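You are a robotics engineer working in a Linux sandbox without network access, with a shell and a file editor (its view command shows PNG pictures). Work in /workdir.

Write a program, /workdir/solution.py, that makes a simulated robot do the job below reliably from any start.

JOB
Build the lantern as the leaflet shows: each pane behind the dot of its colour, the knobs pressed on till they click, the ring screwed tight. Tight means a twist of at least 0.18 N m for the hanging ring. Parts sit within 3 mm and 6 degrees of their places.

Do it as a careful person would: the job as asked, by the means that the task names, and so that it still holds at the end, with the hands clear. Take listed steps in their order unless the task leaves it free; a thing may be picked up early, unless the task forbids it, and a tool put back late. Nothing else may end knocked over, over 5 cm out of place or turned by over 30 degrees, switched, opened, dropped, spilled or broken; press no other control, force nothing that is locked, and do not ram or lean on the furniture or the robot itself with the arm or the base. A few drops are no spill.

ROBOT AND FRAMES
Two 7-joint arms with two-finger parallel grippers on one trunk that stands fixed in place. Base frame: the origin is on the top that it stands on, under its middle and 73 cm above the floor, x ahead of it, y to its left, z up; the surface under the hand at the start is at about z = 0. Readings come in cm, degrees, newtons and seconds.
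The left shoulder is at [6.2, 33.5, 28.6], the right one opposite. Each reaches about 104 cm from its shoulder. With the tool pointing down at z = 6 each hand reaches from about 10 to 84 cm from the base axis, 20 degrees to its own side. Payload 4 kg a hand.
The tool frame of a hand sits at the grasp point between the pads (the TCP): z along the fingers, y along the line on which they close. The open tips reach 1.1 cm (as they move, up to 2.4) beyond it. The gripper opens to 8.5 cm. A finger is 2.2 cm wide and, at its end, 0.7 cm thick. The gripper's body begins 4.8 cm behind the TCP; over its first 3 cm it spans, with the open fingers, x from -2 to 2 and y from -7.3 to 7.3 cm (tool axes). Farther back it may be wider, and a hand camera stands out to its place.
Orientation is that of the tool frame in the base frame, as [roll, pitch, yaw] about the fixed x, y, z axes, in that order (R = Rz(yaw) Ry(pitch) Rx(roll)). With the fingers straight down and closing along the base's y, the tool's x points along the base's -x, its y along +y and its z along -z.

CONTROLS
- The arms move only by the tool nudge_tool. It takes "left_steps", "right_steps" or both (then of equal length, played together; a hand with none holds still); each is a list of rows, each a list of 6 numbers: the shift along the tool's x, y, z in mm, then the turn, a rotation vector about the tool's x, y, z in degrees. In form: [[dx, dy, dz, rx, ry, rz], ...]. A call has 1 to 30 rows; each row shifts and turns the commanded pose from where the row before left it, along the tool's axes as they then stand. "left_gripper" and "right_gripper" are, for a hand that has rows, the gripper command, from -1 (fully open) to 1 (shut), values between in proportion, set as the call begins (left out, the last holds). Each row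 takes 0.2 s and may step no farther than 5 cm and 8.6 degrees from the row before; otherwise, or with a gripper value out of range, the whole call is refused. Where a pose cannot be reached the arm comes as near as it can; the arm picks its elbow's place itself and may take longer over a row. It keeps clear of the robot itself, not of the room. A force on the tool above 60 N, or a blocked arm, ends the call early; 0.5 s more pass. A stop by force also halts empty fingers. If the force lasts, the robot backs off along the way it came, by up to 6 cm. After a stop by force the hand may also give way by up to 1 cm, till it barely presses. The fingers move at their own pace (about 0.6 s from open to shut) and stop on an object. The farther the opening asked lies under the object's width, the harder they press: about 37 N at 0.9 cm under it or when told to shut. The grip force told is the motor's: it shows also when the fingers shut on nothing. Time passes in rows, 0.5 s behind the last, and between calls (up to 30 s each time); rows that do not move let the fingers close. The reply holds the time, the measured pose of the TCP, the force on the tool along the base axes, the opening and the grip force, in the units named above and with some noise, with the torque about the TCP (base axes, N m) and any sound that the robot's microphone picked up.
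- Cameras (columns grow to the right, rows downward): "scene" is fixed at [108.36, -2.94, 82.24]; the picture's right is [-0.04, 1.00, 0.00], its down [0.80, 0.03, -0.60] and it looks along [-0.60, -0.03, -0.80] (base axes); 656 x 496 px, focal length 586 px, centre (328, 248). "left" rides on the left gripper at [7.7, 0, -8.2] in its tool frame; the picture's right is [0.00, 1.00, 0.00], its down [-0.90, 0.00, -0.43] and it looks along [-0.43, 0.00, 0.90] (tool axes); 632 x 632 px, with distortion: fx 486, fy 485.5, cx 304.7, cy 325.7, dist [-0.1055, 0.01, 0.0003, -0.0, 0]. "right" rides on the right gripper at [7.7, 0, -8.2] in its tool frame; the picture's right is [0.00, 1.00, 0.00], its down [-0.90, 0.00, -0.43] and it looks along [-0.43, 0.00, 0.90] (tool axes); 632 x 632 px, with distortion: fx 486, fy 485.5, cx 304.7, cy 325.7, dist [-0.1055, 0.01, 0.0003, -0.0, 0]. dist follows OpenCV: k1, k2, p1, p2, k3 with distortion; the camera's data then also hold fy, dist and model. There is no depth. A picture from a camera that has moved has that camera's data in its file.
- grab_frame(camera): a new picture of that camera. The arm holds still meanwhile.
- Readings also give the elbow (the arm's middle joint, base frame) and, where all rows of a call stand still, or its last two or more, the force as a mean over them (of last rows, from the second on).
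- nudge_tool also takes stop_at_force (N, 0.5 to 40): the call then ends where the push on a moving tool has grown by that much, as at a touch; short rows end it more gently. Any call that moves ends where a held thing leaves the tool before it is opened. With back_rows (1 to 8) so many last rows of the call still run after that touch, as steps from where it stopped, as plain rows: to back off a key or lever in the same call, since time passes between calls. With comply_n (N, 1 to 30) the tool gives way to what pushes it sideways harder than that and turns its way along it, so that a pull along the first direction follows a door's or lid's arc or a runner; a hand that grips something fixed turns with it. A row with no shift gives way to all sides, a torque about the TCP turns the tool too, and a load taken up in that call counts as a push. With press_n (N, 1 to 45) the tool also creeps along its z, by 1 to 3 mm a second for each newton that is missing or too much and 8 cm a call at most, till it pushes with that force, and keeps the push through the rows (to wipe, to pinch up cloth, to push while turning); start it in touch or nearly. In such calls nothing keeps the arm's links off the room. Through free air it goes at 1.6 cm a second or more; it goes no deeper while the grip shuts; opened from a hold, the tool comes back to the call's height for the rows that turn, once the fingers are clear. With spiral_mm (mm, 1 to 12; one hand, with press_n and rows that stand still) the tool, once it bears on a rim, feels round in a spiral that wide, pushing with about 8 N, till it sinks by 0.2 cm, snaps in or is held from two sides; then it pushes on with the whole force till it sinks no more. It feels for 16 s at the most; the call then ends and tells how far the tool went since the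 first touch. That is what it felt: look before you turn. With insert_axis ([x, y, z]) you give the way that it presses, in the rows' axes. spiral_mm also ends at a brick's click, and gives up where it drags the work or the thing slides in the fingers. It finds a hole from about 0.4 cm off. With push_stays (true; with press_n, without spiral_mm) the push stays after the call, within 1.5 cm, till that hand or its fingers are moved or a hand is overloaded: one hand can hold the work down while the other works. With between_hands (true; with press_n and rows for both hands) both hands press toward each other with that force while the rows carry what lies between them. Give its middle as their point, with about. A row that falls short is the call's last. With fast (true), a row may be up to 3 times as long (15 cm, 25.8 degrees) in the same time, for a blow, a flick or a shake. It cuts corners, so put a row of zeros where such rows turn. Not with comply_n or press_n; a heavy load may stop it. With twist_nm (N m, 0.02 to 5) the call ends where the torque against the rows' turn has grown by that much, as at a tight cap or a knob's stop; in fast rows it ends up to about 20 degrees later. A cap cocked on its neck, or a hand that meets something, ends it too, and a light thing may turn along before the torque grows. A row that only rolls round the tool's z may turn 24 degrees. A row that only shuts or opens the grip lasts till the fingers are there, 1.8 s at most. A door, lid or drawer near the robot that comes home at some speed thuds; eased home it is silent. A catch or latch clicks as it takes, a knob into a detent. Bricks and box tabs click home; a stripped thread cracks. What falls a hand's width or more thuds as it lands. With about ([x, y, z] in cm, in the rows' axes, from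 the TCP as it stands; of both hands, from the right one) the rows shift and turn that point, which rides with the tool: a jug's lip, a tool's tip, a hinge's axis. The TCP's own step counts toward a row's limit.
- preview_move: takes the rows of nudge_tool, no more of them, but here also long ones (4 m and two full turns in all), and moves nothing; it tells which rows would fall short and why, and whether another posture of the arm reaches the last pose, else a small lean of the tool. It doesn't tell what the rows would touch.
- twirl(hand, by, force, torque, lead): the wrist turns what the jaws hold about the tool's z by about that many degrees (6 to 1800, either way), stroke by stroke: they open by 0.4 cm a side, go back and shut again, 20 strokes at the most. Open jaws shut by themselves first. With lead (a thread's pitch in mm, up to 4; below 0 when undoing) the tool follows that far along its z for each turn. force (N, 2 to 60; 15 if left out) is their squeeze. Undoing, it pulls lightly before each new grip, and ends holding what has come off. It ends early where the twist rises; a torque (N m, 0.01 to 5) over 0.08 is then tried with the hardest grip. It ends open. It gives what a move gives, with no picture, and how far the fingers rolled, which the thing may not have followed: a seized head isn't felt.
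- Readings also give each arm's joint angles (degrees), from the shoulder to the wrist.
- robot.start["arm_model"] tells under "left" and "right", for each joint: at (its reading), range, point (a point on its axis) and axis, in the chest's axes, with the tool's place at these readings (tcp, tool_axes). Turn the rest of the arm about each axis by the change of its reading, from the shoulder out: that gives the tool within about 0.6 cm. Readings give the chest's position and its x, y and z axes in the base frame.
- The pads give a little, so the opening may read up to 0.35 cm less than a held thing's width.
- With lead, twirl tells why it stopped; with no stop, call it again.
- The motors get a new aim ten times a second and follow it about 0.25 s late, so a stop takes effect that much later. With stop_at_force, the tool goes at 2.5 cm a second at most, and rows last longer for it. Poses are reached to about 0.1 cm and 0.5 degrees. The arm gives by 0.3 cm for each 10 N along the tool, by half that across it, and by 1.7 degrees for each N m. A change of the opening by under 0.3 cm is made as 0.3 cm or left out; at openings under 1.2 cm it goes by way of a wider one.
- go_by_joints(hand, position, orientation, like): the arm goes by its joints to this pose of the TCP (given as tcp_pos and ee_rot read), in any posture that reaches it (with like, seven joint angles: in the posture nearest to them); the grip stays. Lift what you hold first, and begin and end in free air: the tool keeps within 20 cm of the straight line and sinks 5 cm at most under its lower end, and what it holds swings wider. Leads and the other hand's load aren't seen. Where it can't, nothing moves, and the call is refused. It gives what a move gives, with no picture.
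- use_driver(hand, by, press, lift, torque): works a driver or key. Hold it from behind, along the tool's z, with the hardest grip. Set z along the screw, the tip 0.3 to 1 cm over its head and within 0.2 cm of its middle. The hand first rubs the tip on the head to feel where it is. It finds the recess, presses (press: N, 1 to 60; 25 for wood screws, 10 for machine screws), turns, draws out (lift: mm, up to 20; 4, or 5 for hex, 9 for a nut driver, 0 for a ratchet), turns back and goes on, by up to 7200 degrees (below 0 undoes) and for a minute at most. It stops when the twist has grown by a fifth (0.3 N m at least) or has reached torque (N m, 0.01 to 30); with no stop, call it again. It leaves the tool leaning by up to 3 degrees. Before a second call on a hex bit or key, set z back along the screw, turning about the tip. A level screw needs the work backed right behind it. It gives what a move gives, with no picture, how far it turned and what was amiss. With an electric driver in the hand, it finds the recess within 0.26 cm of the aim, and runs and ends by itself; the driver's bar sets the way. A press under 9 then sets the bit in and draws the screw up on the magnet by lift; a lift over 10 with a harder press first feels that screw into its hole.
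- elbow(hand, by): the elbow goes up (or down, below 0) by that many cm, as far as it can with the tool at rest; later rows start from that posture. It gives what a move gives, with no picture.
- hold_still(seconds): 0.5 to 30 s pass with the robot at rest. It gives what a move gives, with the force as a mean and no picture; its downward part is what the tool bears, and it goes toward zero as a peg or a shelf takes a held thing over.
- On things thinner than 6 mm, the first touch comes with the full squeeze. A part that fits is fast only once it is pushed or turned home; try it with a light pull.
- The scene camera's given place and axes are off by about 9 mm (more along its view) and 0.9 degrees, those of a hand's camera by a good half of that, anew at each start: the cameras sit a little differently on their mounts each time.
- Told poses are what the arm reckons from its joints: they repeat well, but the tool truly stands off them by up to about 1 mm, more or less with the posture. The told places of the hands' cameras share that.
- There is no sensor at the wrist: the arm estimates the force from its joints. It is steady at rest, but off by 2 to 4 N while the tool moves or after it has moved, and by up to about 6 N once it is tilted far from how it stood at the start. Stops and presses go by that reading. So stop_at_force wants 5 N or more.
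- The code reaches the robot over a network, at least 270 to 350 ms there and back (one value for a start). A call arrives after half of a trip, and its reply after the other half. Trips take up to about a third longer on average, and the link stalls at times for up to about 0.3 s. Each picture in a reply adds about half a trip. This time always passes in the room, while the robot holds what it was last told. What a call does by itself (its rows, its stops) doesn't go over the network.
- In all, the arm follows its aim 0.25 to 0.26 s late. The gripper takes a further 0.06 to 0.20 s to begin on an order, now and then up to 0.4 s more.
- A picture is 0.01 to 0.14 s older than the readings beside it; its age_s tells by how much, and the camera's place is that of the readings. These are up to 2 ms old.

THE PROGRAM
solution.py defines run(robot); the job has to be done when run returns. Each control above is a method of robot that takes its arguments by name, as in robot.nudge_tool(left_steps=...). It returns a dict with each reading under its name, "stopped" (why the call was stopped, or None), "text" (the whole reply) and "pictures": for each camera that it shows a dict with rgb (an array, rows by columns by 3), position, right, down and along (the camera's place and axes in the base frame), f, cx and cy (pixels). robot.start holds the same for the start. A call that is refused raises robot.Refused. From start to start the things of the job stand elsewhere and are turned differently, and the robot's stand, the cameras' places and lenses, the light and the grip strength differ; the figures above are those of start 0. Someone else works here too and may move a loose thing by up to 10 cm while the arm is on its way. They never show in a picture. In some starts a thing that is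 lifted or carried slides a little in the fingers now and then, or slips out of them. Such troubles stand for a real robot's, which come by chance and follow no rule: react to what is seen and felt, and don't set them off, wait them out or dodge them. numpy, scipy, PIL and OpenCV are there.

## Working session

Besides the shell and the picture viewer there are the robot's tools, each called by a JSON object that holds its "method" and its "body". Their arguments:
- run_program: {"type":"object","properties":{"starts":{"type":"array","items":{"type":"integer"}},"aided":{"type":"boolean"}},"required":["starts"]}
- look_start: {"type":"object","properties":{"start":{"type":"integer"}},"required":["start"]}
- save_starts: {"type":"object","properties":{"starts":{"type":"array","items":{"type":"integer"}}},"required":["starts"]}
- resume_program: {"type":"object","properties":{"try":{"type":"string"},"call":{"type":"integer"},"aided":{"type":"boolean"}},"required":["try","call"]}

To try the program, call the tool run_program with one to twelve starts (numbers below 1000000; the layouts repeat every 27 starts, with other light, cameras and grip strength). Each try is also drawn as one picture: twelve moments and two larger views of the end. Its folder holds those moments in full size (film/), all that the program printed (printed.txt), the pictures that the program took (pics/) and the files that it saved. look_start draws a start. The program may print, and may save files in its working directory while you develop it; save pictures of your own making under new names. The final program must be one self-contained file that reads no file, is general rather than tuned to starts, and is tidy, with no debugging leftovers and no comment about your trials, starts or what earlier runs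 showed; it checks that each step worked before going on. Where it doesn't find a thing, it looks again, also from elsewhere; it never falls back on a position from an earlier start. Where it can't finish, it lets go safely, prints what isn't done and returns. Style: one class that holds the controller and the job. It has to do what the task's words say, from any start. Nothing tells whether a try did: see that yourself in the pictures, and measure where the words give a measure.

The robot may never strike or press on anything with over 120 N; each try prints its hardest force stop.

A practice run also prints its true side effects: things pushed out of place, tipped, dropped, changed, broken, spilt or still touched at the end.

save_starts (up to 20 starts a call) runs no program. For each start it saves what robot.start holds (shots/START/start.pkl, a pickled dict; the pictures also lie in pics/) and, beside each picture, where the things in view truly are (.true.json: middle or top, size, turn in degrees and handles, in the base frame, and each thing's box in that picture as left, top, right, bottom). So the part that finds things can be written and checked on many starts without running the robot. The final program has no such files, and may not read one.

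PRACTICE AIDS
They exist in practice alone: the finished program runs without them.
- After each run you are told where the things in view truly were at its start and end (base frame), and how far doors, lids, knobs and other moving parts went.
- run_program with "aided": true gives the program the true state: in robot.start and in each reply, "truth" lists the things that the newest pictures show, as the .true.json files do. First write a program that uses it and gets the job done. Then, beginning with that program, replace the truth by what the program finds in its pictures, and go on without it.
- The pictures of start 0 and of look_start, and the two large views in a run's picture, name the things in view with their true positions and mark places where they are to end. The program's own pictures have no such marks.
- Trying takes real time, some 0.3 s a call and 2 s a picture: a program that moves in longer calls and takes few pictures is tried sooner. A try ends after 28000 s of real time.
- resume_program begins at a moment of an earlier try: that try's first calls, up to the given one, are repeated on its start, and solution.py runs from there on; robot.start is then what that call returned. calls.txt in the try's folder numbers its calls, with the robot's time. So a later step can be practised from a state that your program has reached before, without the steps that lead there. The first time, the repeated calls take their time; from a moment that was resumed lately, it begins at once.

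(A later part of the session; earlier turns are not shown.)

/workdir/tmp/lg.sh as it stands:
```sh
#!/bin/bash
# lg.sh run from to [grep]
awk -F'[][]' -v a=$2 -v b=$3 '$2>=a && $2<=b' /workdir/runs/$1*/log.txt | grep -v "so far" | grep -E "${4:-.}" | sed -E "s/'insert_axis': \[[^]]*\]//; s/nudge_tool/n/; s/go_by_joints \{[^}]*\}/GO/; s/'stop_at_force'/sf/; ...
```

{"method": "run_program", "body": {"starts": [10,11,14,16,18,26,55,56,57,66,78,87]}}

```text
start 10: the program ran to its end; ended at 1923 s after 716 calls; force stops 0; side effects: none; picture: runs/023_start10/film.png
truly, at the start (base frame, cm): lantern frame middle [48.9, 6.5, 7.6], turned 51.0 degrees; lantern candlestick middle [32.7, 11.5, 4.6], turned -127.0 degrees; drip pan middle [39.6, 20.9, 1.4], turned 135.0 degrees; lantern candle middle [27.9, 13.2, 3.3], turned -129.0 degrees; red lantern pane middle [65.2, -19.0, 6.8], turned 135.0 degrees; yellow lantern pane middle [66.0, -28.0, 6.8], turned 135.0 degrees; green lantern pane middle [67.2, -12.7, 6.8], turned 135.0 degrees; blue lantern pane middle [72.3, -26.0, 6.8], turned 135.0 degrees; red lantern pane middle [57.0, -27.2, 6.8], turned 135.0 degrees; yellow lantern pane middle [74.2, -19.8, 6.8], turned 135.0 degrees; green lantern pane middle [59.0, -20.9, 6.8], turned 135.0 degrees; blue lantern pane middle [64.1, -34.2, 6.8], turned 135.0 degrees; lantern roof middle [15.3, 18.7, 5.0], turned 162.0 degrees; lantern crown middle [31.7, 25.3, 1.7], turned 148.0 degrees; smoke hood middle [20.1, 40.4, 0.6], turned -136.0 degrees; acorn knob middle [69.6, -6.7, 1.9], turned 135.0 degrees
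truly, at the end (base frame, cm): lantern frame middle [48.9, 6.5, 7.6], turned 51.0 degrees; yellow lantern pane middle [52.0, 1.1, 7.8], turned 29.0 degrees; green lantern pane middle [54.9, 4.8, 7.8], turned 74.0 degrees; blue lantern pane middle [54.4, 9.5, 7.8], turned -61.0 degrees; lantern roof middle [48.9, 6.5, 18.1], turned 51.0 degrees; lantern crown middle [48.9, 6.4, 18.8], turned -159.0 degrees; smoke hood middle [48.9, 6.5, 20.8], turned -82.0 degrees; acorn knob middle [49.9, -1.5, 15.3], turned 180.0 degrees; acorn knob middle [40.9, 5.6, 15.3], turned -162.0 degrees; acorn knob middle [48.0, 14.6, 15.3], turned 172.0 degrees; acorn knob middle [57.0, 7.4, 15.3], turned -122.0 degrees; hanging ring middle [48.9, 6.5, 23.6], turned -105.0 degrees
[432] knob: a move was cut short: stopped in row 12 (right hand): the held thing left 
[532] crown: a move was cut short: stopped in row 11 (left hand): the held thing left 
[716] All parts are fitted.

start 11: the program ran to its end; ended at 1767 s after 690 calls; force stops 0; side effects: none; picture: runs/023_start11/film.png
truly, at the start (base frame, cm): lantern frame middle [48.6, -1.0, 7.6], turned -19.0 degrees; lantern candlestick middle [32.8, 18.3, 4.6], turned 56.0 degrees; drip pan middle [41.5, 19.4, 1.4], turned 131.0 degrees; lantern candle middle [30.7, 9.2, 3.3], turned 131.0 degrees; red lantern pane middle [65.2, -19.0, 6.8], turned 135.0 degrees; yellow lantern pane middle [66.0, -28.0, 6.8], turned 135.0 degrees; green lantern pane middle [67.2, -12.7, 6.8], turned 135.0 degrees; blue lantern pane middle [72.3, -26.0, 6.8], turned 135.0 degrees; red lantern pane middle [57.0, -27.2, 6.8], turned 135.0 degrees; yellow lantern pane middle [74.2, -19.8, 6.8], turned 135.0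 degrees; green lantern pane middle [59.0, -20.9, 6.8], turned 135.0 degrees; blue lantern pane middle [64.1, -34.2, 6.8], turned 135.0 degrees; lantern roof middle [18.5, 14.4, 5.0], turned -140.0 degrees; lantern crown middle [21.9, 40.5, 0.9], turned 95.0 degrees; smoke hood middle [27.0, 26.7, 1.4], turned 19.0 degrees; acorn knob middle [70.2, -5.3, 1.5], turned -159.0 degrees
truly, at the end (base frame, cm): lantern frame middle [48.6, -0.8, 7.6], turned -20.0 degrees; red lantern pane middle [54.8, -0.4, 7.8], turned 92.0 degrees; green lantern pane middle [48.3, 5.4, 7.8], turned -178.0 degrees; blue lantern pane middle [53.1, -4.9, 7.8], turned -133.0 degrees; yellow lantern pane middle [52.7, 3.8, 7.8], turned 137.0 degrees; green lantern pane middle [48.8, -6.9, 7.8], turned 2.0 degrees; lantern roof middle [48.6, -0.8, 18.1], turned 159.0 degrees; lantern crown middle [48.6, -0.8, 18.8], turned -90.0 degrees; smoke hood middle [48.5, -0.7, 20.8], turned 80.0 degrees; acorn knob middle [55.9, 2.6, 15.3], turned 42.0 degrees; acorn knob middle [45.2, 6.6, 15.3], turned 137.0 degrees; acorn knob middle [52.0, -8.1, 15.3], turned -133.0 degrees; acorn knob middle [41.2, -4.2, 15.3], turned 120.0 degrees; hanging ring middle [48.6, -0.8, 23.6], turned -31.0 degrees
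[688] All parts are fitted.

start 14: the program ran to its end; ended at 2063 s after 787 calls; force stops 0; side effects: none; picture: runs/023_start14/film.png
truly, at the start (base frame, cm): lantern frame middle [46.5, -1.4, 7.6], turned -14.0 degrees; lantern candlestick middle [33.4, 13.1, 4.6], turned -102.0 degrees; drip pan middle [39.1, 22.7, 1.4], turned 37.0 degrees; lantern candle middle [27.5, 7.7, 3.3], turned 162.0 degrees; red lantern pane middle [64.9, -18.2, 6.8], turned 137.0 degrees; yellow lantern pane middle [66.1, -27.2, 6.8], turned 137.0 degrees; green lantern pane middle [66.6, -11.9, 6.8], turned 137.0 degrees; blue lantern pane middle [72.3, -24.9, 6.8], turned 137.0 degrees; red lantern pane middle [57.0, -26.7, 6.8], turned 137.0 degrees; yellow lantern pane middle [74.0, -18.6, 6.8], turned 137.0 degrees; green lantern pane middle [58.8, -20.4, 6.8], turned 137.0 degrees; blue lantern pane middle [64.4, -33.5, 6.8], turned 137.0 degrees; lantern roof middle [13.4, 17.6, 5.0], turned 26.0 degrees; lantern crown middle [20.6, 38.7, 0.9], turned 149.0 degrees; smoke hood middle [26.0, 30.3, 1.4], turned -126.0 degrees; acorn knob middle [68.9, -5.7, 1.9], turned 137.0 degrees
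truly, at the end (base frame, cm): lantern frame middle [46.6, -1.4, 7.6], turned -14.0 degrees; yellow lantern pane middle [50.4, 3.6, 7.8], turned -37.0 degrees; green lantern pane middle [47.5, -7.5, 7.8], turned 8.0 degrees; red lantern pane middle [52.8, -0.5, 7.8], turned 98.0 degrees; green lantern pane middle [45.8, 4.7, 7.8], turned -172.0 degrees; blue lantern pane middle [51.6, -5.0, 7.8], turned -127.0 degrees; lantern roof middle [46.6, -1.4, 18.1], turned -15.0 degrees; lantern crown middle [46.7, -1.3, 18.8], turned -16.0 degrees; smoke hood middle [46.6, -1.4, 20.8], turned -58.0 degrees; acorn knob middle [42.5, 5.6, 15.3], turned -18.0 degrees; acorn knob middle [53.6, 2.8, 15.3], turned 98.0 degrees; acorn knob middle [50.8, -8.3, 15.3], turned -122.0 degrees; acorn knob middle [39.7, -5.5, 15.3], turned 107.0 degrees; hanging ring middle [46.6, -1.4, 23.6], turned 145.0 degrees
[375] knob: it is not where it was seen before
[786] All parts are fitted.

start 16: the program ran to its end; ended at 2026 s after 752 calls; force stops 0; side effects: none; picture: runs/023_start16/film.png
truly, at the start (base frame, cm): lantern frame middle [46.4, -3.0, 7.6], turned -5.0 degrees; lantern candlestick middle [41.4, 11.8, 1.9], turned 52.0 degrees; drip pan middle [39.6, 20.9, 1.4], turned 135.0 degrees; lantern candle middle [34.2, 16.8, 3.3], turned 53.0 degrees; red lantern pane middle [65.2, -19.0, 6.8], turned 135.0 degrees; yellow lantern pane middle [66.0, -28.0, 6.8], turned 135.0 degrees; green lantern pane middle [67.2, -12.7, 6.8], turned 135.0 degrees; blue lantern pane middle [72.3, -26.0, 6.8], turned 135.0 degrees; red lantern pane middle [57.0, -27.2, 6.8], turned 135.0 degrees; yellow lantern pane middle [74.2, -19.8, 6.8], turned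 135.0 degrees; green lantern pane middle [59.0, -20.9, 6.8], turned 135.0 degrees; blue lantern pane middle [64.1, -34.2, 6.8], turned 135.0 degrees; lantern roof middle [20.2, 19.4, 5.0], turned 135.0 degrees; lantern crown middle [29.8, 25.4, 1.7], turned -54.0 degrees; smoke hood middle [25.7, 40.9, 1.1], turned -134.0 degrees; acorn knob middle [69.6, -6.7, 1.9], turned 135.0 degrees
truly, at the end (base frame, cm): lantern frame middle [46.5, -3.0, 7.6], turned -6.0 degrees; green lantern pane middle [48.3, -8.9, 7.8], turned 17.0 degrees; red lantern pane middle [52.4, -1.3, 7.8], turned -73.0 degrees; blue lantern pane middle [51.9, -5.9, 7.8], turned -118.0 degrees; lantern roof middle [46.5, -3.0, 18.1], turned -96.0 degrees; lantern crown middle [46.5, -3.1, 18.8], turned -1.0 degrees; smoke hood middle [46.5, -3.0, 20.8], turned 61.0 degrees; acorn knob middle [51.6, -9.3, 15.3], turned -140.0 degrees; acorn knob middle [41.3, 3.2, 15.3], turned 104.0 degrees; acorn knob middle [52.7, 2.1, 15.3], turned -147.0 degrees; acorn knob middle [40.2, -8.2, 15.3], turned 109.0 degrees; hanging ring middle [46.5, -3.0, 23.6], turned -118.0 degrees
[391] knob: it is not where it was seen before
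[623] smoke hood: a move was cut short: stopped in row 2 (right hand): the arm was blo
[752] All parts are fitted.

start 18: the program ran to its end; ended at 2111 s after 799 calls; force stops 0; side effects: none; picture: runs/023_start18/film.png
truly, at the start (base frame, cm): lantern frame middle [44.8, -2.4, 7.6], turned 146.0 degrees; lantern candlestick middle [34.2, 14.6, 4.6], turned 135.0 degrees; drip pan middle [39.6, 20.9, 1.4], turned 135.0 degrees; lantern candle middle [27.7, 12.0, 3.3], turned -154.0 degrees; red lantern pane middle [64.7, -18.5, 6.8], turned 132.0 degrees; yellow lantern pane middle [65.0, -27.6, 6.8], turned 132.0 degrees; green lantern pane middle [67.0, -12.4, 6.8], turned 132.0 degrees; blue lantern pane middle [71.4, -25.9, 6.8], turned 132.0 degrees; red lantern pane middle [56.1, -26.3, 6.8], turned 132.0 degrees; yellow lantern pane middle [73.7, -19.8, 6.8], turned 132.0 degrees; green lantern pane middle [58.4, -20.2, 6.8], turned 132.0 degrees; blue lantern pane middle [62.7, -33.7, 6.8], turned 132.0 degrees; lantern roof middle [14.9, 18.6, 5.0], turned 89.0 degrees; lantern crown middle [32.7, 25.7, 1.7], turned -24.0 degrees; smoke hood middle [23.2, 37.0, 1.2], turned 137.0 degrees; acorn knob middle [69.8, -6.5, 1.9], turned 132.0 degrees
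truly, at the end (base frame, cm): lantern frame middle [44.8, -2.4, 7.6], turned 146.0 degrees; yellow lantern pane middle [50.0, 1.0, 7.8], turned -57.0 degrees; blue lantern pane middle [48.2, -7.6, 7.8], turned -147.0 degrees; red lantern pane middle [50.9, -3.7, 7.8], turned -102.0 degrees; yellow lantern pane middle [39.6, -5.7, 7.8], turned 123.0 degrees; lantern roof middle [44.8, -2.4, 18.1], turned -35.0 degrees; lantern crown middle [44.9, -2.4, 18.8], turned -141.0 degrees; smoke hood middle [44.8, -2.4, 20.8], turned -41.0 degrees; acorn knob middle [52.8, -0.9, 15.3], turned -107.0 degrees; acorn knob middle [43.3, 5.6, 15.3], turned 29.0 degrees; acorn knob middle [46.3, -10.3, 15.3], turned 163.0 degrees; acorn knob middle [36.9, -3.9, 15.3], turned 145.0 degrees; hanging ring middle [44.8, -2.4, 23.6], turned -103.0 degrees; lantern leaflet middle [27.6, -25.3, 13.3], turned 130.0 degrees
[234] yellow pane: a move was cut short: stopped in row 2 (right hand): the force on t
[248] yellow pane: it is not where it was seen before
[798] All parts are fitted.

start 26: the program ran to its end; ended at 2119 s after 771 calls; force stops 0; side effects: none; picture: runs/023_start26/film.png
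truly, at the start (base frame, cm): lantern frame middle [46.5, -2.0, 7.6], turned 19.0 degrees; lantern candlestick middle [40.9, 8.9, 2.5], turned 35.0 degrees; drip pan middle [41.2, 20.7, 1.4], turned -113.0 degrees; lantern candle middle [29.6, 14.1, 3.3], turned -166.0 degrees; red lantern pane middle [65.2, -19.0, 6.8], turned 135.0 degrees; yellow lantern pane middle [66.0, -28.0, 6.8], turned 135.0 degrees; green lantern pane middle [67.2, -12.7, 6.8], turned 135.0 degrees; blue lantern pane middle [72.3, -26.0, 6.8], turned 135.0 degrees; red lantern pane middle [57.0, -27.2, 6.8], turned 135.0 degrees; yellow lantern pane middle [74.2, -19.8, 6.8], turned 135.0 degrees; green lantern pane middle [59.0, -20.9, 6.8], turned 135.0 degrees; blue lantern pane middle [64.1, -34.2, 6.8], turned 135.0 degrees; lantern roof middle [14.4, 16.8, 5.0], turned -155.0 degrees; lantern crown middle [37.2, 27.3, 1.7], turned 133.0 degrees; smoke hood middle [21.9, 32.0, 1.4], turned -64.0 degrees; acorn knob middle [69.6, -6.7, 1.9], turned 135.0 degrees
truly, at the end (base frame, cm): lantern frame middle [46.6, -2.0, 7.6], turned 19.0 degrees; green lantern pane middle [50.7, -6.6, 7.8], turned -139.0 degrees; red lantern pane middle [51.2, 2.0, 7.8], turned -49.0 degrees; yellow lantern pane middle [46.1, -8.2, 7.8], turned 176.0 degrees; blue lantern pane middle [52.8, -2.5, 7.8], turned -94.0 degrees; lantern roof middle [46.6, -2.0, 18.1], turned 108.0 degrees; lantern crown middle [46.6, -2.0, 18.8], turned 2.0 degrees; smoke hood middle [46.6, -2.0, 20.8], turned 134.0 degrees; acorn knob middle [50.2, 5.2, 15.3], turned -94.0 degrees; acorn knob middle [43.0, -9.3, 15.3], turned -120.0 degrees; acorn knob middle [39.3, 1.6, 15.3], turned 91.0 degrees; acorn knob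 middle [53.8, -5.6, 15.3], turned -98.0 degrees; hanging ring middle [46.6, -2.0, 23.6], turned -116.0 degrees
[91] candlestick: it is not where it was seen before
[770] All parts are fitted.

start 55: the program ran to its end; ended at 1723 s after 654 calls; force stops 0; side effects: none; picture: runs/023_start55/film.png
truly, at the start (base frame, cm): lantern frame middle [48.4, 0.8, 7.6], turned -178.0 degrees; lantern candlestick middle [32.5, 12.0, 4.6], turned -89.0 degrees; drip pan middle [39.6, 20.9, 1.4], turned 135.0 degrees; lantern candle middle [28.8, 15.5, 3.3], turned -133.0 degrees; red lantern pane middle [64.3, -18.2, 6.8], turned 139.0 degrees; yellow lantern pane middle [65.8, -27.1, 6.8], turned 139.0 degrees; green lantern pane middle [65.8, -11.8, 6.8], turned 139.0 degrees; blue lantern pane middle [71.9, -24.7, 6.8], turned 139.0 degrees; red lantern pane middle [56.7, -27.0, 6.8], turned 139.0 degrees; yellow lantern pane middle [73.4, -18.4, 6.8], turned 139.0 degrees; green lantern pane middle [58.2, -20.6, 6.8], turned 139.0 degrees; blue lantern pane middle [64.3, -33.5, 6.8], turned 139.0 degrees; lantern roof middle [15.3, 19.8, 5.0], turned 69.0 degrees; lantern crown middle [18.3, 38.5, 0.9], turned 92.0 degrees; smoke hood middle [32.6, 32.3, 1.4], turned 30.0 degrees; acorn knob middle [67.8, -5.6, 1.9], turned 139.0 degrees
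truly, at the end (base frame, cm): lantern frame middle [48.5, 0.8, 7.6], turned -178.0 degrees; red lantern pane middle [54.1, 3.4, 7.8], turned 115.0 degrees; yellow lantern pane middle [46.3, -5.0, 7.8], turned -20.0 degrees; green lantern pane middle [51.0, -4.8, 7.8], turned 25.0 degrees; yellow lantern pane middle [50.7, 6.6, 7.8], turned -21.0 degrees; blue lantern pane middle [54.3, -1.4, 7.8], turned -110.0 degrees; lantern roof middle [48.5, 0.8, 18.1], turned 1.0 degrees; lantern crown middle [48.5, 0.8, 18.8], turned 108.0 degrees; smoke hood middle [48.5, 0.8, 20.8], turned 100.0 degrees; acorn knob middle [42.6, 6.3, 15.3], turned -14.0 degrees; acorn knob middle [54.4, -4.7, 15.3], turned -141.0 degrees; acorn knob middle [42.9, -5.1, 15.3], turned 176.0 degrees; acorn knob middle [54.0, 6.7, 15.3], turned 78.0 degrees; hanging ring middle [48.5, 0.8, 23.6], turned -111.0 degrees
[653] All parts are fitted.

start 56: the program ran to its end; ended at 2148 s after 809 calls; force stops 0; side effects: none; picture: runs/023_start56/film.png
truly, at the start (base frame, cm): lantern frame middle [47.8, -9.9, 7.6], turned -135.0 degrees; lantern candlestick middle [33.0, 2.6, 1.9], turned 3.0 degrees; drip pan middle [57.8, 11.8, 1.4], turned 90.0 degrees; lantern candle middle [44.8, 13.8, 3.3], turned 163.0 degrees; red lantern pane middle [47.7, -34.5, 6.8], turned 90.0 degrees; yellow lantern pane middle [41.9, -41.5, 6.8], turned 90.0 degrees; green lantern pane middle [53.5, -31.5, 6.8], turned 90.0 degrees; blue lantern pane middle [47.7, -44.5, 6.8], turned 90.0 degrees; red lantern pane middle [36.1, -34.5, 6.8], turned 90.0 degrees; yellow lantern pane middle [53.5, -41.5, 6.8], turned 90.0 degrees; green lantern pane middle [41.9, -31.5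, 6.8], turned 90.0 degrees; blue lantern pane middle [36.1, -44.5, 6.8], turned 90.0 degrees; lantern roof middle [38.8, 33.7, 4.9], turned -52.0 degrees; lantern crown middle [37.6, 17.3, 1.7], turned 123.0 degrees; smoke hood middle [55.6, 31.7, 1.4], turned 174.0 degrees; acorn knob middle [61.3, -29.9, 1.5], turned -144.0 degrees
truly, at the end (base frame, cm): lantern frame middle [47.8, -10.0, 7.6], turned -134.0 degrees; red lantern pane middle [45.5, -15.7, 7.8], turned -23.0 degrees; yellow lantern pane middle [50.2, -15.7, 7.8], turned -157.0 degrees; blue lantern pane middle [42.1, -12.4, 7.8], turned 113.0 degrees; green lantern pane middle [53.6, -12.3, 7.8], turned -112.0 degrees; blue lantern pane middle [53.5, -7.5, 7.8], turned 113.0 degrees; lantern roof middle [47.8, -10.0, 18.1], turned 135.0 degrees; lantern crown middle [47.8, -10.0, 18.8], turned -7.0 degrees; smoke hood middle [47.7, -10.0, 20.8], turned 152.0 degrees; acorn knob middle [47.9, -18.1, 15.3], turned -1.0 degrees; acorn knob middle [39.7, -10.0, 15.3], turned 174.0 degrees; acorn knob middle [47.7, -1.9, 15.3], turned -67.0 degrees; acorn knob middle [55.9, -9.9, 15.3], turned -141.0 degrees; hanging ring middle [47.8, -10.0, 23.6], turned 66.0 degrees; orange t-shirt middle [17.4, -55.8, 3.7], its own corners (two of the hem, then the upper outer ends) [[24.1, -55.6, 0.8], [18.5, -56.0, 0.8], [14.1, -46.3, 0.7], [22.8, -63.5, 0.7]], the middle of its top edge [7.0, -54.7, 0.8], 21% lying open; small wash basket middle [17.0, -54.8, 3.3], turned 90.0 degrees
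[92] candlestick: a move was cut short: stopped in row 3 (left hand): the held thing 
[300] blue pane: a move was cut short: stopped in row 4 (right hand): the held thing l
[413] roof: a swing was cut short: stopped (left hand): the held thing left the tool; 
[485] knob: a move was cut short: stopped in row 3 (right hand): the held thing left t
[807] All parts are fitted.

start 57: the program ran to its end; ended at 1985 s after 791 calls; force stops 0; side effects: none; picture: runs/023_start57/film.png
truly, at the start (base frame, cm): lantern frame middle [45.1, -10.4, 7.6], turned -14.0 degrees; lantern candlestick middle [48.7, 7.4, 4.6], turned 76.0 degrees; drip pan middle [57.9, 13.2, 1.4], turned -104.0 degrees; lantern candle middle [43.1, 9.8, 3.3], turned 95.0 degrees; red lantern pane middle [47.6, -34.4, 6.8], turned 88.0 degrees; yellow lantern pane middle [41.6, -41.1, 6.8], turned 88.0 degrees; green lantern pane middle [53.5, -31.6, 6.8], turned 88.0 degrees; blue lantern pane middle [47.3, -44.3, 6.8], turned 88.0 degrees; red lantern pane middle [36.0, -33.9, 6.8], turned 88.0 degrees; yellow lantern pane middle [53.2, -41.6, 6.8], turned 88.0 degrees; green lantern pane middle [41.9, -31.1, 6.8], turned 88.0 degrees; blue lantern pane middle [35.7, -43.9, 6.8], turned 88.0 degrees; lantern roof middle [40.8, 31.3, 5.0], turned 35.0 degrees; lantern crown middle [61.4, 21.4, 1.6], turned -10.0 degrees; smoke hood middle [60.5, 32.6, 1.3], turned -148.0 degrees; acorn knob middle [58.7, -28.4, 1.5], turned -115.0 degrees
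truly, at the end (base frame, cm): lantern frame middle [45.1, -10.4, 7.6], turned -14.0 degrees; red lantern pane middle [51.3, -9.5, 7.8], turned 98.0 degrees; green lantern pane middle [46.1, -16.5, 7.8], turned -172.0 degrees; blue lantern pane middle [50.1, -14.0, 7.8], turned -127.0 degrees; red lantern pane middle [39.0, -11.3, 7.8], turned -82.0 degrees; yellow lantern pane middle [41.5, -15.4, 7.8], turned -37.0 degrees; lantern roof middle [45.1, -10.4, 18.1], turned 75.0 degrees; lantern crown middle [45.1, -10.4, 18.8], turned 6.0 degrees; smoke hood middle [45.2, -10.3, 20.8], turned 173.0 degrees; acorn knob middle [41.0, -3.4, 15.3], turned 139.0 degrees; acorn knob middle [38.2, -14.5, 15.3], turned -129.0 degrees; acorn knob middle [52.1, -6.2, 15.3], turned 38.0 degrees; acorn knob middle [49.3, -17.3, 15.3], turned -23.0 degrees; hanging ring middle [45.1, -10.4, 23.6], turned 75.0 degrees; orange t-shirt middle [17.4, -55.8, 3.7], its own corners (two of the hem, then the upper outer ends) [[24.1, -55.6, 0.8], [18.5, -56.0, 0.8], [14.1, -46.3, 0.7], [22.9, -63.5, 0.7]], the middle of its top edge [7.1, -54.7, 0.8], 21% lying open; small wash basket middle [17.0, -54.8, 3.3], turned 90.0 degrees
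[465] knob: a move was cut short: stopped in row 13 (right hand): the force on the too
[791] All parts are fitted.

start 66: the program ran to its end; ended at 1765 s after 682 calls; force stops 0; side effects: none; picture: runs/023_start66/film.png
truly, at the start (base frame, cm): lantern frame middle [48.0, -5.5, 7.6], turned 4.0 degrees; lantern candlestick middle [48.8, 17.2, 4.6], turned -7.0 degrees; drip pan middle [58.7, 12.1, 1.4], turned -3.0 degrees; lantern candle middle [44.3, 9.5, 3.3], turned -72.0 degrees; red lantern pane middle [47.7, -34.5, 6.8], turned 90.0 degrees; yellow lantern pane middle [41.9, -41.5, 6.8], turned 90.0 degrees; green lantern pane middle [53.5, -31.5, 6.8], turned 90.0 degrees; blue lantern pane middle [47.7, -44.5, 6.8], turned 90.0 degrees; red lantern pane middle [36.1, -34.5, 6.8], turned 90.0 degrees; yellow lantern pane middle [53.5, -41.5, 6.8], turned 90.0 degrees; green lantern pane middle [41.9, -31.5, 6.8], turned 90.0 degrees; blue lantern pane middle [36.1, -44.5, 6.8], turned 90.0 degrees; lantern roof middle [35.0, 31.8, 4.9], turned -159.0 degrees; lantern crown middle [37.6, 18.2, 1.7], turned -64.0 degrees; smoke hood middle [53.7, 34.9, 1.4], turned -157.0 degrees; acorn knob middle [59.5, -29.0, 1.9], turned 90.0 degrees
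truly, at the end (base frame, cm): lantern frame middle [48.0, -5.5, 7.6], turned 4.0 degrees; red lantern pane middle [53.6, -2.7, 7.8], turned 116.0 degrees; yellow lantern pane middle [50.1, 0.4, 7.8], turned 161.0 degrees; green lantern pane middle [45.4, 0.1, 7.8], turned -154.0 degrees; blue lantern pane middle [53.9, -7.5, 7.8], turned 72.0 degrees; lantern roof middle [48.0, -5.5, 18.1], turned -87.0 degrees; lantern crown middle [48.1, -5.5, 18.8], turned -42.0 degrees; smoke hood middle [48.0, -5.5, 20.8], turned 147.0 degrees; acorn knob middle [42.0, -0.1, 15.3], turned 4.0 degrees; acorn knob middle [53.4, 0.6, 15.3], turned -95.0 degrees; acorn knob middle [54.1, -10.8, 15.3], turned 162.0 degrees; hanging ring middle [48.0, -5.5, 23.6], turned 138.0 degrees; orange t-shirt middle [17.4, -55.8, 3.7], its own corners (two of the hem, then the upper outer ends) [[24.1, -55.6, 0.8], [18.5, -56.0, 0.8], [14.1, -46.3, 0.7], [22.9, -63.5, 0.7]], the middle of its top edge [7.1, -54.7, 0.8], 21% lying open; small wash basket middle [17.0, -54.8, 3.3], turned 90.0 degrees
[681] All parts are fitted.

start 78: the program ran to its end; ended at 2356 s after 840 calls; force stops 0; side effects: none; picture: runs/023_start78/film.png
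truly, at the start (base frame, cm): lantern frame middle [48.0, -1.6, 7.6], turned 19.0 degrees; lantern candlestick middle [37.1, 14.4, 4.6], turned -78.0 degrees; drip pan middle [40.9, 22.3, 1.4], turned 62.0 degrees; lantern candle middle [29.6, 10.0, 3.3], turned 135.0 degrees; red lantern pane middle [65.3, -18.4, 6.8], turned 135.0 degrees; yellow lantern pane middle [66.1, -27.5, 6.8], turned 135.0 degrees; green lantern pane middle [67.3, -12.2, 6.8], turned 135.0 degrees; blue lantern pane middle [72.3, -25.5, 6.8], turned 135.0 degrees; red lantern pane middle [57.1, -26.6, 6.8], turned 135.0 degrees; yellow lantern pane middle [74.3, -19.3, 6.8], turned 135.0 degrees; green lantern pane middle [59.1, -20.4, 6.8], turned 135.0 degrees; blue lantern pane middle [64.1, -33.7, 6.8], turned 135.0 degrees; lantern roof middle [14.0, 14.6, 5.0], turned -132.0 degrees; lantern crown middle [23.8, 40.0, 0.9], turned -22.0 degrees; smoke hood middle [30.4, 23.3, 1.4], turned -121.0 degrees; acorn knob middle [67.4, -6.5, 1.5], turned -84.0 degrees
truly, at the end (base frame, cm): lantern frame middle [48.0, -1.6, 7.6], turned 19.0 degrees; red lantern pane middle [52.6, 2.5, 7.8], turned 132.0 degrees; yellow lantern pane middle [48.3, 4.6, 7.8], turned -3.0 degrees; blue lantern pane middle [54.1, -1.9, 7.8], turned -93.0 degrees; green lantern pane middle [52.1, -6.3, 7.8], turned -138.0 degrees; lantern roof middle [48.0, -1.6, 18.1], turned -162.0 degrees; lantern crown middle [48.0, -1.7, 18.8], turned -152.0 degrees; smoke hood middle [48.0, -1.7, 20.8], turned -21.0 degrees; acorn knob middle [55.3, -5.1, 15.3], turned -93.0 degrees; acorn knob middle [51.5, 5.7, 15.3], turned -165.0 degrees; acorn knob middle [44.5, -8.9, 15.3], turned -158.0 degrees; hanging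 ring middle [48.0, -1.6, 23.6], turned 160.0 degrees
[335] roof: a move was cut short: stopped in row 6 (left hand): the held thing left th
[534] knob: a move was cut short: stopped in row 3 (right hand): the held thing left t
[658] crown: the fingers met something
[672] crown: the fingers met something
[839] All parts are fitted.

start 87: the program ran to its end; ended at 2041 s after 762 calls; force stops 0; side effects: none; picture: runs/023_start87/film.png
truly, at the start (base frame, cm): lantern frame middle [46.5, -6.9, 7.6], turned 122.0 degrees; lantern candlestick middle [33.6, 15.8, 4.6], turned 10.0 degrees; drip pan middle [37.9, 21.1, 1.4], turned 135.0 degrees; lantern candle middle [33.4, 6.8, 1.0], turned -135.0 degrees; red lantern pane middle [64.9, -19.3, 6.8], turned 135.0 degrees; yellow lantern pane middle [65.8, -28.4, 6.8], turned 135.0 degrees; green lantern pane middle [66.9, -13.1, 6.8], turned 135.0 degrees; blue lantern pane middle [72.0, -26.4, 6.8], turned 135.0 degrees; red lantern pane middle [56.7, -27.5, 6.8], turned 135.0 degrees; yellow lantern pane middle [74.0, -20.1, 6.8], turned 135.0 degrees; green lantern pane middle [58.7, -21.3, 6.8], turned 135.0 degrees; blue lantern pane middle [63.8, -34.6, 6.8], turned 135.0 degrees; lantern roof middle [16.7, 20.1, 5.0], turned 25.0 degrees; lantern crown middle [31.8, 27.3, 1.7], turned 135.0 degrees; smoke hood middle [29.1, 34.6, 1.4], turned 133.0 degrees; acorn knob middle [69.4, -7.1, 1.9], turned 135.0 degrees
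truly, at the end (base frame, cm): lantern frame middle [46.5, -6.9, 7.6], turned 122.0 degrees; green lantern pane middle [50.1, -1.9, 7.8], turned -36.0 degrees; red lantern pane middle [51.5, -10.5, 7.8], turned -126.0 degrees; yellow lantern pane middle [52.7, -5.9, 7.8], turned -81.0 degrees; green lantern pane middle [43.0, -12.0, 7.8], turned 145.0 degrees; blue lantern pane middle [47.6, -13.0, 7.8], turned -171.0 degrees; lantern roof middle [46.5, -6.9, 18.1], turned 121.0 degrees; lantern crown middle [46.6, -6.9, 18.8], turned -30.0 degrees; smoke hood middle [46.5, -6.9, 20.8], turned -127.0 degrees; acorn knob middle [54.4, -8.8, 15.3], turned 168.0 degrees; acorn knob middle [38.6, -5.1, 15.3], turned 168.0 degrees; acorn knob middle [44.7, -14.8, 15.3], turned -173.0 degrees; acorn knob middle [48.4, 0.9, 15.3], turned 43.0 degrees; hanging ring middle [46.5, -6.9, 23.6], turned -110.0 degrees
[608] ring: the fingers missed it
[625] ring: the fingers missed it
[640] ring: the fingers missed it
[759] All parts are fitted.
```

```bash
cd /workdir; for s in 10 11 14 16 18 26 55 56 57 66 78 87; do echo "$s: clicks $(grep -c 'push_home knob clicked True' runs/023_start$s/log.txt) snaps $(grep -cE 'TEXT.*(snap|click)' runs/023_start$s/log.txt) twist $(grep '= twist_borne' runs/023_start$s/log.txt | awk '{print $4}' | xargs) other: $(grep 'TEXT' runs/023_start$s/log.txt | grep -oE 'heard[^|]*' | grep -vE 'snap' | cut -c1-60 | sort | uniq -c | xargs)"; done; tail -3 runs/023_start56/printed.txt; W=230 tmp/lg.sh 023_start16 612 626
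```

```text
10: clicks 4 snaps 4 twist 0.42 0.45 other: 2 heard: thud
11: clicks 4 snaps 4 twist 0.03 0.35 0.44 other: 
14: clicks 4 snaps 4 twist 0.44 0.46 other: 
16: clicks 4 snaps 4 twist 0.39 0.54 other: 
18: clicks 4 snaps 4 twist 0.02 0.02 0.01 0.12 0.29 0.49 other: 
26: clicks 4 snaps 4 twist 0.39 0.53 other: 
55: clicks 4 snaps 4 twist 0.43 0.41 other: 
56: clicks 4 snaps 4 twist 0.29 0.41 other: 1 heard: thud
57: clicks 4 snaps 4 twist 0.36 0.49 other: 
66: clicks 4 snaps 4 twist 0.33 0.62 other: 
78: clicks 4 snaps 4 twist 0.39 0.36 other: 
87: clicks 4 snaps 4 twist 0.53 0.40 other: 
[413] roof: a swing was cut short: stopped (left hand): the held thing left the tool; 
[485] knob: a move was cut short: stopped in row 3 (right hand): the held thing left t
[807] All parts are fitted.
[612] n {} t 1615.7 [25.85 40.71 22.76] [179.9 -15.7 60.0] F [2.3 0.2 0.5] T [0.12 0.5 0.16] w 8.51 
[613] n {} t 1617.3 [25.39 38.81 26.68] [179.9 -15.7 60.0] F [2.0 0.6 -0.4] T [0.06 0.33 0.07] w 8.51 
[614] GO t 1620.7 [24.41 38.15 27.35] [170.4 -9.9 106.8] F [2.6 1.6 0.2] T [-0.17 0.56 0.12] w 8.51 
[615] n {'right_gripper': -0.60} t 1622.5 [24.42 38.14 27.41] [170.4 -9.9 106.7] F [2.6 1.8 0.3] T [-0.16 0.61 0.11] w 6.85 
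[616] n {sf: 10} t 1625.3 [24.87 40.08 23.44] [170.4 -9.9 106.7] F [1.9 0.6 -0.3] T [0.03 0.39 0.18] w 6.85 
[617] n {sf: 10} t 1632.7 [24.9 40.16 7.67] [170.4 -9.9 106.7] F [2.5 0.9 0.5] T [0.03 0.43 0.29] w 6.85 
[618] fit#529 smoke hood v[611 618] q 0.92 d [ 0.01 -0.02 0.1 ] [-6.9 2.3 -2.6] -> (25.90 40.79 0.66 tilt 12.5 yaw 1.6 ax 129)
[618] fit#530 smoke hood v[611 618] q 0.83 d [ 0.04 -0.05 0.01] [-0. -0. 0.3] -> (25.86 40.84 0.81 tilt 0.0 yaw 1.9 ax 125)
[619] n {sf: 10} t 1638.9 [25.32 41.09 5.59] [174.3 -4.1 104.8] F [0.1 3.1 -0.2] T [-0.27 0.28 0.08] w 6.85 
[619] TEXT the right upper arm leant on something up to 30 N
[620] n {sf: 7.0} t 1640.3 [25.24 41.29 5.04] [174.2 -4.4 104.8] F [1.7 2.1 -0.8] T [-0.22 0.37 0.11] w 6.85 
[620] TEXT right hand out of reach approached as far as the arm can: row 3 (row 3: joint 4 at its end (1 is at the shoulder); short by 0.5 cm and 0.0 degrees) | the right upper arm leant on something up to 27 N
[621] n {'right_gripper': 0.01} t 1642.2 [25.27 41.3 5.01] [174.3 -4.4 104.9] F [1.5 2.1 -0.8] T [-0.21 0.36 0.1] w 4.25 
[621] TEXT the right upper arm leant on something up to 25 N
[622] n {'right_gripper': -0.60} t 1644.1 [25.3 41.22 5.0] [174.4 -4.4 104.5] F [2.2 2.1 -1.3] T [-0.17 0.52 0.12] w 6.85 
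[622] TEXT the right upper arm leant on something up to 25 N
[623] n {} t 1646.0 [25.04 40.83 6.42] [174.3 -4.6 104.3] F [2.5 2.5 -0.7] T [-0.22 0.61 0.01] w 6.85 stopped in row 2 (right hand): the arm was blocked (upper arm on something outside); the commanded pose is now the measured one
[623] TEXT the right upper arm leant on something up to 37 N
[623] PRINT smoke hood: a move was cut short: stopped in row 2 (right hand): the arm was blocked (upper arm on something outside); the commanded pose is now the measured one
[623] = let_go 
[623] CHECKPOINT smoke hood
[623] = plan smoke hood cost 3.00 left h 0.4 hold [0.85 0. 2.19] axis [-0.26 -0. -0.97] 
[624] n {} t 1651.0 [23.17 33.01 27.33] [174.3 -4.5 104.2] F [2.4 1.6 -0.7] T [-0.12 0.5 -0.03] w 6.85 
[625] GO t 1660.2 [30.54 -55.12 39.96] [-179.8 0.0 -42.0] F [3.4 2.5 -0.8] T [-0.19 0.77 0.03] w 6.85 
[626] n {'left_gripper': -1.0} t 1662.1 [30.49 55.07 40.0] [179.9 0.0 42.0] F [3.2 -2.2 -1.7] T [0.19 0.52 -0.11] w 8.51 
```

```bash
cd /workdir; W=200 tmp/lg.sh 023_start18 222 262 | grep -vE 'fit#.*q 0.[0-2]' | head -60
```

```text
[222] fit#356 yellow pane v[222] q 0.69 d [-0. -0.01 -0. ] [-0. -0. 0.] -> (49.82 0.91 13.62 tilt 0.1 yaw -56.5 ax -177)
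[222] fit#357 yellow pane v[222] q 0.69 d [-0.08 0. -0.05] [-0. -0.3 0. ] -> (49.87 0.85 13.66 tilt 0.4 yaw -56.5 ax 131)
[222] fit#358 frame v[219 222] q 0.92 d [ 0. -0. 0.03] [0.1 0.1 0. ] -> (44.70 -2.43 0.03 tilt 0.1 yaw 146.0 ax -60)
[223] n {sf: 10} t 575.8 [49.89 0.9 25.66] [180.0 -3.5 123.0] F [-0.9 -0.8 -0.9] T [0.08 -0.26 0.22] w 0.29 
[223] = aim 
[224] n {sf: 7.0} t 577.5 [49.96 0.93 25.11] [180.0 -3.5 123.0] F [0.0 -0.1 1.2] T [-0.14 -0.1 0.09] w 0.29 stopped in row 4 (right hand): FORCE
[225] n {'press_n': 8  'spiral_mm': 3} t 595.0 [49.82 0.74 25.08] [179.4 -3.5 124.2] F [2.2 -0.9 9.3] T [0.02 -0.04 0.01] w 0.29 
[225] TEXT the right tool went since the first touch: [-0.14 -0.17 -0.03]
[226] n {sf: 7.0} t 596.6 [49.68 0.79 25.08] [179.4 -3.7 123.1] F [1.5 -0.9 2.2] T [0.15 0.06 0.04] w 0.29 stopped in row 4 (right hand): FORCE
[226] = slide_on yellow pane short [-0.21 -0.1 10.51] 
[227] n {} t 597.8 [49.67 0.73 27.06] [-179.9 -3.7 123.0] F [1.7 0.6 0.9] T [-0.18 0.12 0.15] w 0.29 
[228] n {} t 599.3 [49.66 0.75 31.01] [-179.9 -3.7 123.1] F [1.2 -0.6 -2.1] T [-0.02 0.19 0.08] w 0.29 
[229] GO t 610.0 [36.37 -0.74 33.18] [-179.9 -3.3 -56.6] F [0.3 0.7 0.6] T [-0.17 0.13 0.16] w 0.29 
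[230] fit#359 yellow pane v[230] q 0.72 d [0. 0.05 0. ] [-0.1 0. 0.2] -> (36.38 -0.76 20.44 tilt 0.2 yaw 123.6 ax -46)
[230] fit#360 yellow pane v[230] q 0.74 d [-0.16 0. 0.02] [ 0. -0.8 0. ] -> (36.29 -0.63 20.41 tilt 1.0 yaw 123.6 ax -54)
[230] fit#361 frame v[230] q 0.96 d [ 0.02 0.03 -0.01] [-0.1 0. -0. ] -> (44.72 -2.40 -0.01 tilt 0.1 yaw 146.0 ax 63)
[231] n {sf: 10} t 614.6 [39.56 -5.77 29.15] [-179.9 -3.3 -56.7] F [0.3 2.2 -1.2] T [-0.35 -0.04 0.12] w 0.29 
[232] n {sf: 10} t 616.8 [39.61 -5.73 26.31] [-179.9 -3.3 -56.7] F [-1.2 0.9 -0.4] T [-0.26 -0.15 0.15] w 0.29 
[233] fit#362 yellow pane v[233] q 0.46 d [-0. -0. -0.] [-0. -0. -0.] -> (39.62 -5.75 13.57 tilt 0.2 yaw 123.5 ax -40)
[233] fit#363 yellow pane v[233] q 0.45 d [-0.07 -0.01 -0.03] [-0. -0.3 0.1] -> (39.59 -5.69 13.60 tilt 0.5 yaw 123.5 ax -50)
[233] fit#364 frame v[230 233] q 0.95 d [-0.02 0.02 0.04] [-0.1 -0. -0. ] -> (44.71 -2.39 0.04 tilt 0.1 yaw 146.0 ax 92)
[234] n {sf: 10} t 619.0 [39.61 -5.64 26.23] [-179.8 -3.5 -56.7] F [-0.2 1.4 1.2] T [-0.29 0.03 0.13] w 0.29 stopped in row 2 (right hand): FORCE
[234] PRINT yellow pane: a move was cut short: stopped in row 2 (right hand): the force on the tool changed by as much as was asked; the commanded pose now lies on the row's line as far along as the t
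[235] n {} t 620.7 [39.59 -5.68 31.0] [-179.8 -3.5 -56.7] F [0.8 2.1 -0.7] T [-0.35 0.16 0.18] w 0.29 
[236] GO t 624.0 [65.04 -27.54 30.95] [-179.8 -3.4 -48.4] F [-3.3 2.9 -0.3] T [-0.52 -0.48 0.16] w 0.29 
[237] n {sf: 10} t 630.9 [65.0 -27.48 16.53] [-179.8 -3.4 -48.3] F [0.5 2.2 1.6] T [-0.41 0.11 0.08] w 0.29 
[238] fit#365 yellow pane v[238] q 0.68 d [ 0. -0.03 0. ] [ 0.2 -0. -0.1] -> (65.07 -27.48 3.79 tilt 0.2 yaw 132.1 ax -107)
[238] fit#366 yellow pane v[238] q 0.72 d [-0.42 -0.01 0.04] [ 0. -2.1 0.1] -> (64.80 -27.17 3.73 tilt 2.2 yaw 132.0 ax -54)
[239] n {sf: 10} t 632.8 [65.03 -27.45 15.84] [-179.8 -3.4 -48.4] F [-0.4 1.4 0.8] T [-0.26 -0.07 0.2] w 0.29 
[240] n {sf: 7.0} t 634.7 [65.02 -27.46 15.47] [-179.9 -3.4 -48.4] F [-0.6 2.0 2.2] T [-0.34 0.0 0.17] w 0.29 stopped in row 5 (right hand): FORCE
[241] n {'press_n': 8  'spiral_mm': 3} t 652.2 [64.93 -27.65 15.41] [-179.5 -3.7 -46.7] F [0.6 2.2 7.0] T [-0.31 0.09 0.1] w 0.29 
[241] TEXT the right tool went since the first touch: [-0.13 -0.21 -0.04]
[242] n {sf: 7.0} t 653.9 [64.91 -27.62 15.4] [-179.4 -3.7 -47.7] F [1.4 1.6 -0.6] T [-0.21 0.26 0.01] w 0.29 stopped in row 4 (right hand): FORCE
[242] = slide_on yellow pane short [-0.09 -0.09 1.84] 
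[243] n {'right_gripper': 0.69} t 655.6 [64.77 -27.7 15.4] [179.8 -3.6 -47.6] F [1.0 1.3 -0.6] T [-0.23 0.23 0.17] w 1.28 
[244] n {} t 657.0 [64.63 -27.58 18.39] [179.9 -3.6 -47.6] F [1.3 0.6 -2.3] T [-0.07 0.25 0.03] w 1.28 
[244] = set_down 
[244] = let_go 
[244] CHECKPOINT yellow pane
[244] = plan yellow pane cost 2.25 right h 11.0 hold [-2.85 0. 12.24] axis [ 0.26 -0. -0.97] 
[245] n {'right_gripper': -1.0} t 660.0 [64.63 -27.58 18.35] [179.8 -3.6 -47.6] F [1.2 0.5 -2.3] T [-0.06 0.24 0.02] w 8.47 
[246] n {} t 661.5 [64.72 -27.61 19.46] [179.9 -3.6 -47.6] F [0.6 0.3 -1.9] T [-0.14 0.05 0.28] w 8.47 
[247] GO t 667.2 [66.41 -26.49 26.33] [-180.0 -10.4 39.8] F [-0.4 0.6 0.2] T [-0.08 0.03 0.05] w 8.47 
[248] PRINT yellow pane: it is not where it was seen before
[248] = let_go 
[248] CHECKPOINT yellow pane
[249] n {'right_gripper': -1.0} t 669.3 [66.4 -26.49 26.32] [-180.0 -10.4 39.8] F [-0.4 0.6 0.2] T [-0.07 0.01 0.06] w 8.47 
[250] GO t 675.2 [61.98 -24.94 24.17] [179.9 -5.5 140.0] F [-1.3 -0.8 0.0] T [0.07 -0.14 0.19] w 8.47 
[252] GO t 687.8 [65.77 -31.56 24.17] [179.8 -5.3 -80.0] F [-0.8 -0.6 -0.8] T [-0.05 -0.18 0.15] w 8.47 
[254] GO t 697.5 [65.82 -23.6 24.16] [-179.9 -5.5 79.9] F [-0.3 1.4 -0.5] T [-0.25 -0.04 0.19] w 8.47 
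[255] = spot yellow pane True (57.32 -18.99 5.29 tilt 89.8 yaw -142.9 ax -48) q 0.82 
[255] = search yellow pane 
[255] = plan yellow pane None 
[255] = plan yellow pane None 
[255] = plan yellow pane None 
[255] = plan yellow pane None 
[255] = plan yellow pane cost 5.56 right h 1.0 hold [-1. -0. 1.62] axis [ 1. 0. -0.] 
[255] = plan yellow pane cost 5.48 right h 1.0 hold [-1. -0. 1.61] axis [1. 0. 0.] 
[256] n {'right_gripper': -1.0} t 705.2 [65.81 -23.59 24.17] [-179.9 -5.5 79.9] F [-0.3 1.4 -0.5] T [-0.25 -0.06 0.21] w 8.47 
[257] GO t 717.1 [55.05 -28.74 23.01] [-179.9 9.6 -139.8] F [1.7 1.7 -0.1] T [-0.24 0.15 0.03] w 8.47 
```

```bash
cd /workdir; for d in runs/019* runs/020* runs/022* runs/023*; do grep -H 'TEXT' $d/log.txt | grep -vE 'TEXT (heard|the (left|right) tool went)' | grep -v "so far" | sed -E 's/runs\///; s/\/log.txt//; s/ +/ /g' | cut -c1-230; done | awk '{k=$1; sub(/:.*/,"",k); c[k]++; if (c[k]<=5) print}' | head -70
```

```text
019_start59:[653] TEXT left hand out of reach, approached as far as the arm can: row 7 (row 7: joint 4 at its end (1 is at the shoulder); short by 1.5 cm and 0.0 degrees)
019_start59:[654] TEXT left hand out of reach, approached as far as the arm can: row 2 (row 2: joint 4 at its end (1 is at the shoulder); short by 1.5 cm and 0.0 degrees)
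019_start65:[953] TEXT right hand out of reach, approached as far as the arm can: row 5 (row 5: joint 4 at its end (1 is at the shoulder); short by 1.6 cm and 0.0 degrees)
019_start65:[954] TEXT right hand out of reach, approached as far as the arm can: row 2 (row 2: joint 4 at its end (1 is at the shoulder); short by 1.6 cm and 1.0 degrees)
019_start65:[956] TEXT right hand out of reach, approached as far as the arm can: row 2 (row 2: joint 4 at its end (1 is at the shoulder); short by 0.8 cm and 0.0 degrees)
019_start65:[957] TEXT right hand out of reach, approached as far as the arm can: row 6 (row 6: joint 4 at its end (1 is at the shoulder); short by 0.6 cm and 0.0 degrees)
019_start65:[958] TEXT the right upper arm leant on something, up to 20 N
023_start11:[587] TEXT right hand out of reach, approached as far as the arm can: row 1 (row 1: the arm can't take that pose from this posture; short by 0.0 cm and 3.0 degrees)
023_start16:[619] TEXT the right upper arm leant on something, up to 30 N
023_start16:[620] TEXT right hand out of reach, approached as far as the arm can: row 3 (row 3: joint 4 at its end (1 is at the shoulder); short by 0.5 cm and 0.0 degrees) | the right upper arm leant on something, up to 27 N
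023_start16:[621] TEXT the right upper arm leant on something, up to 25 N
023_start16:[622] TEXT the right upper arm leant on something, up to 25 N
023_start16:[623] TEXT the right upper arm leant on something, up to 37 N
```

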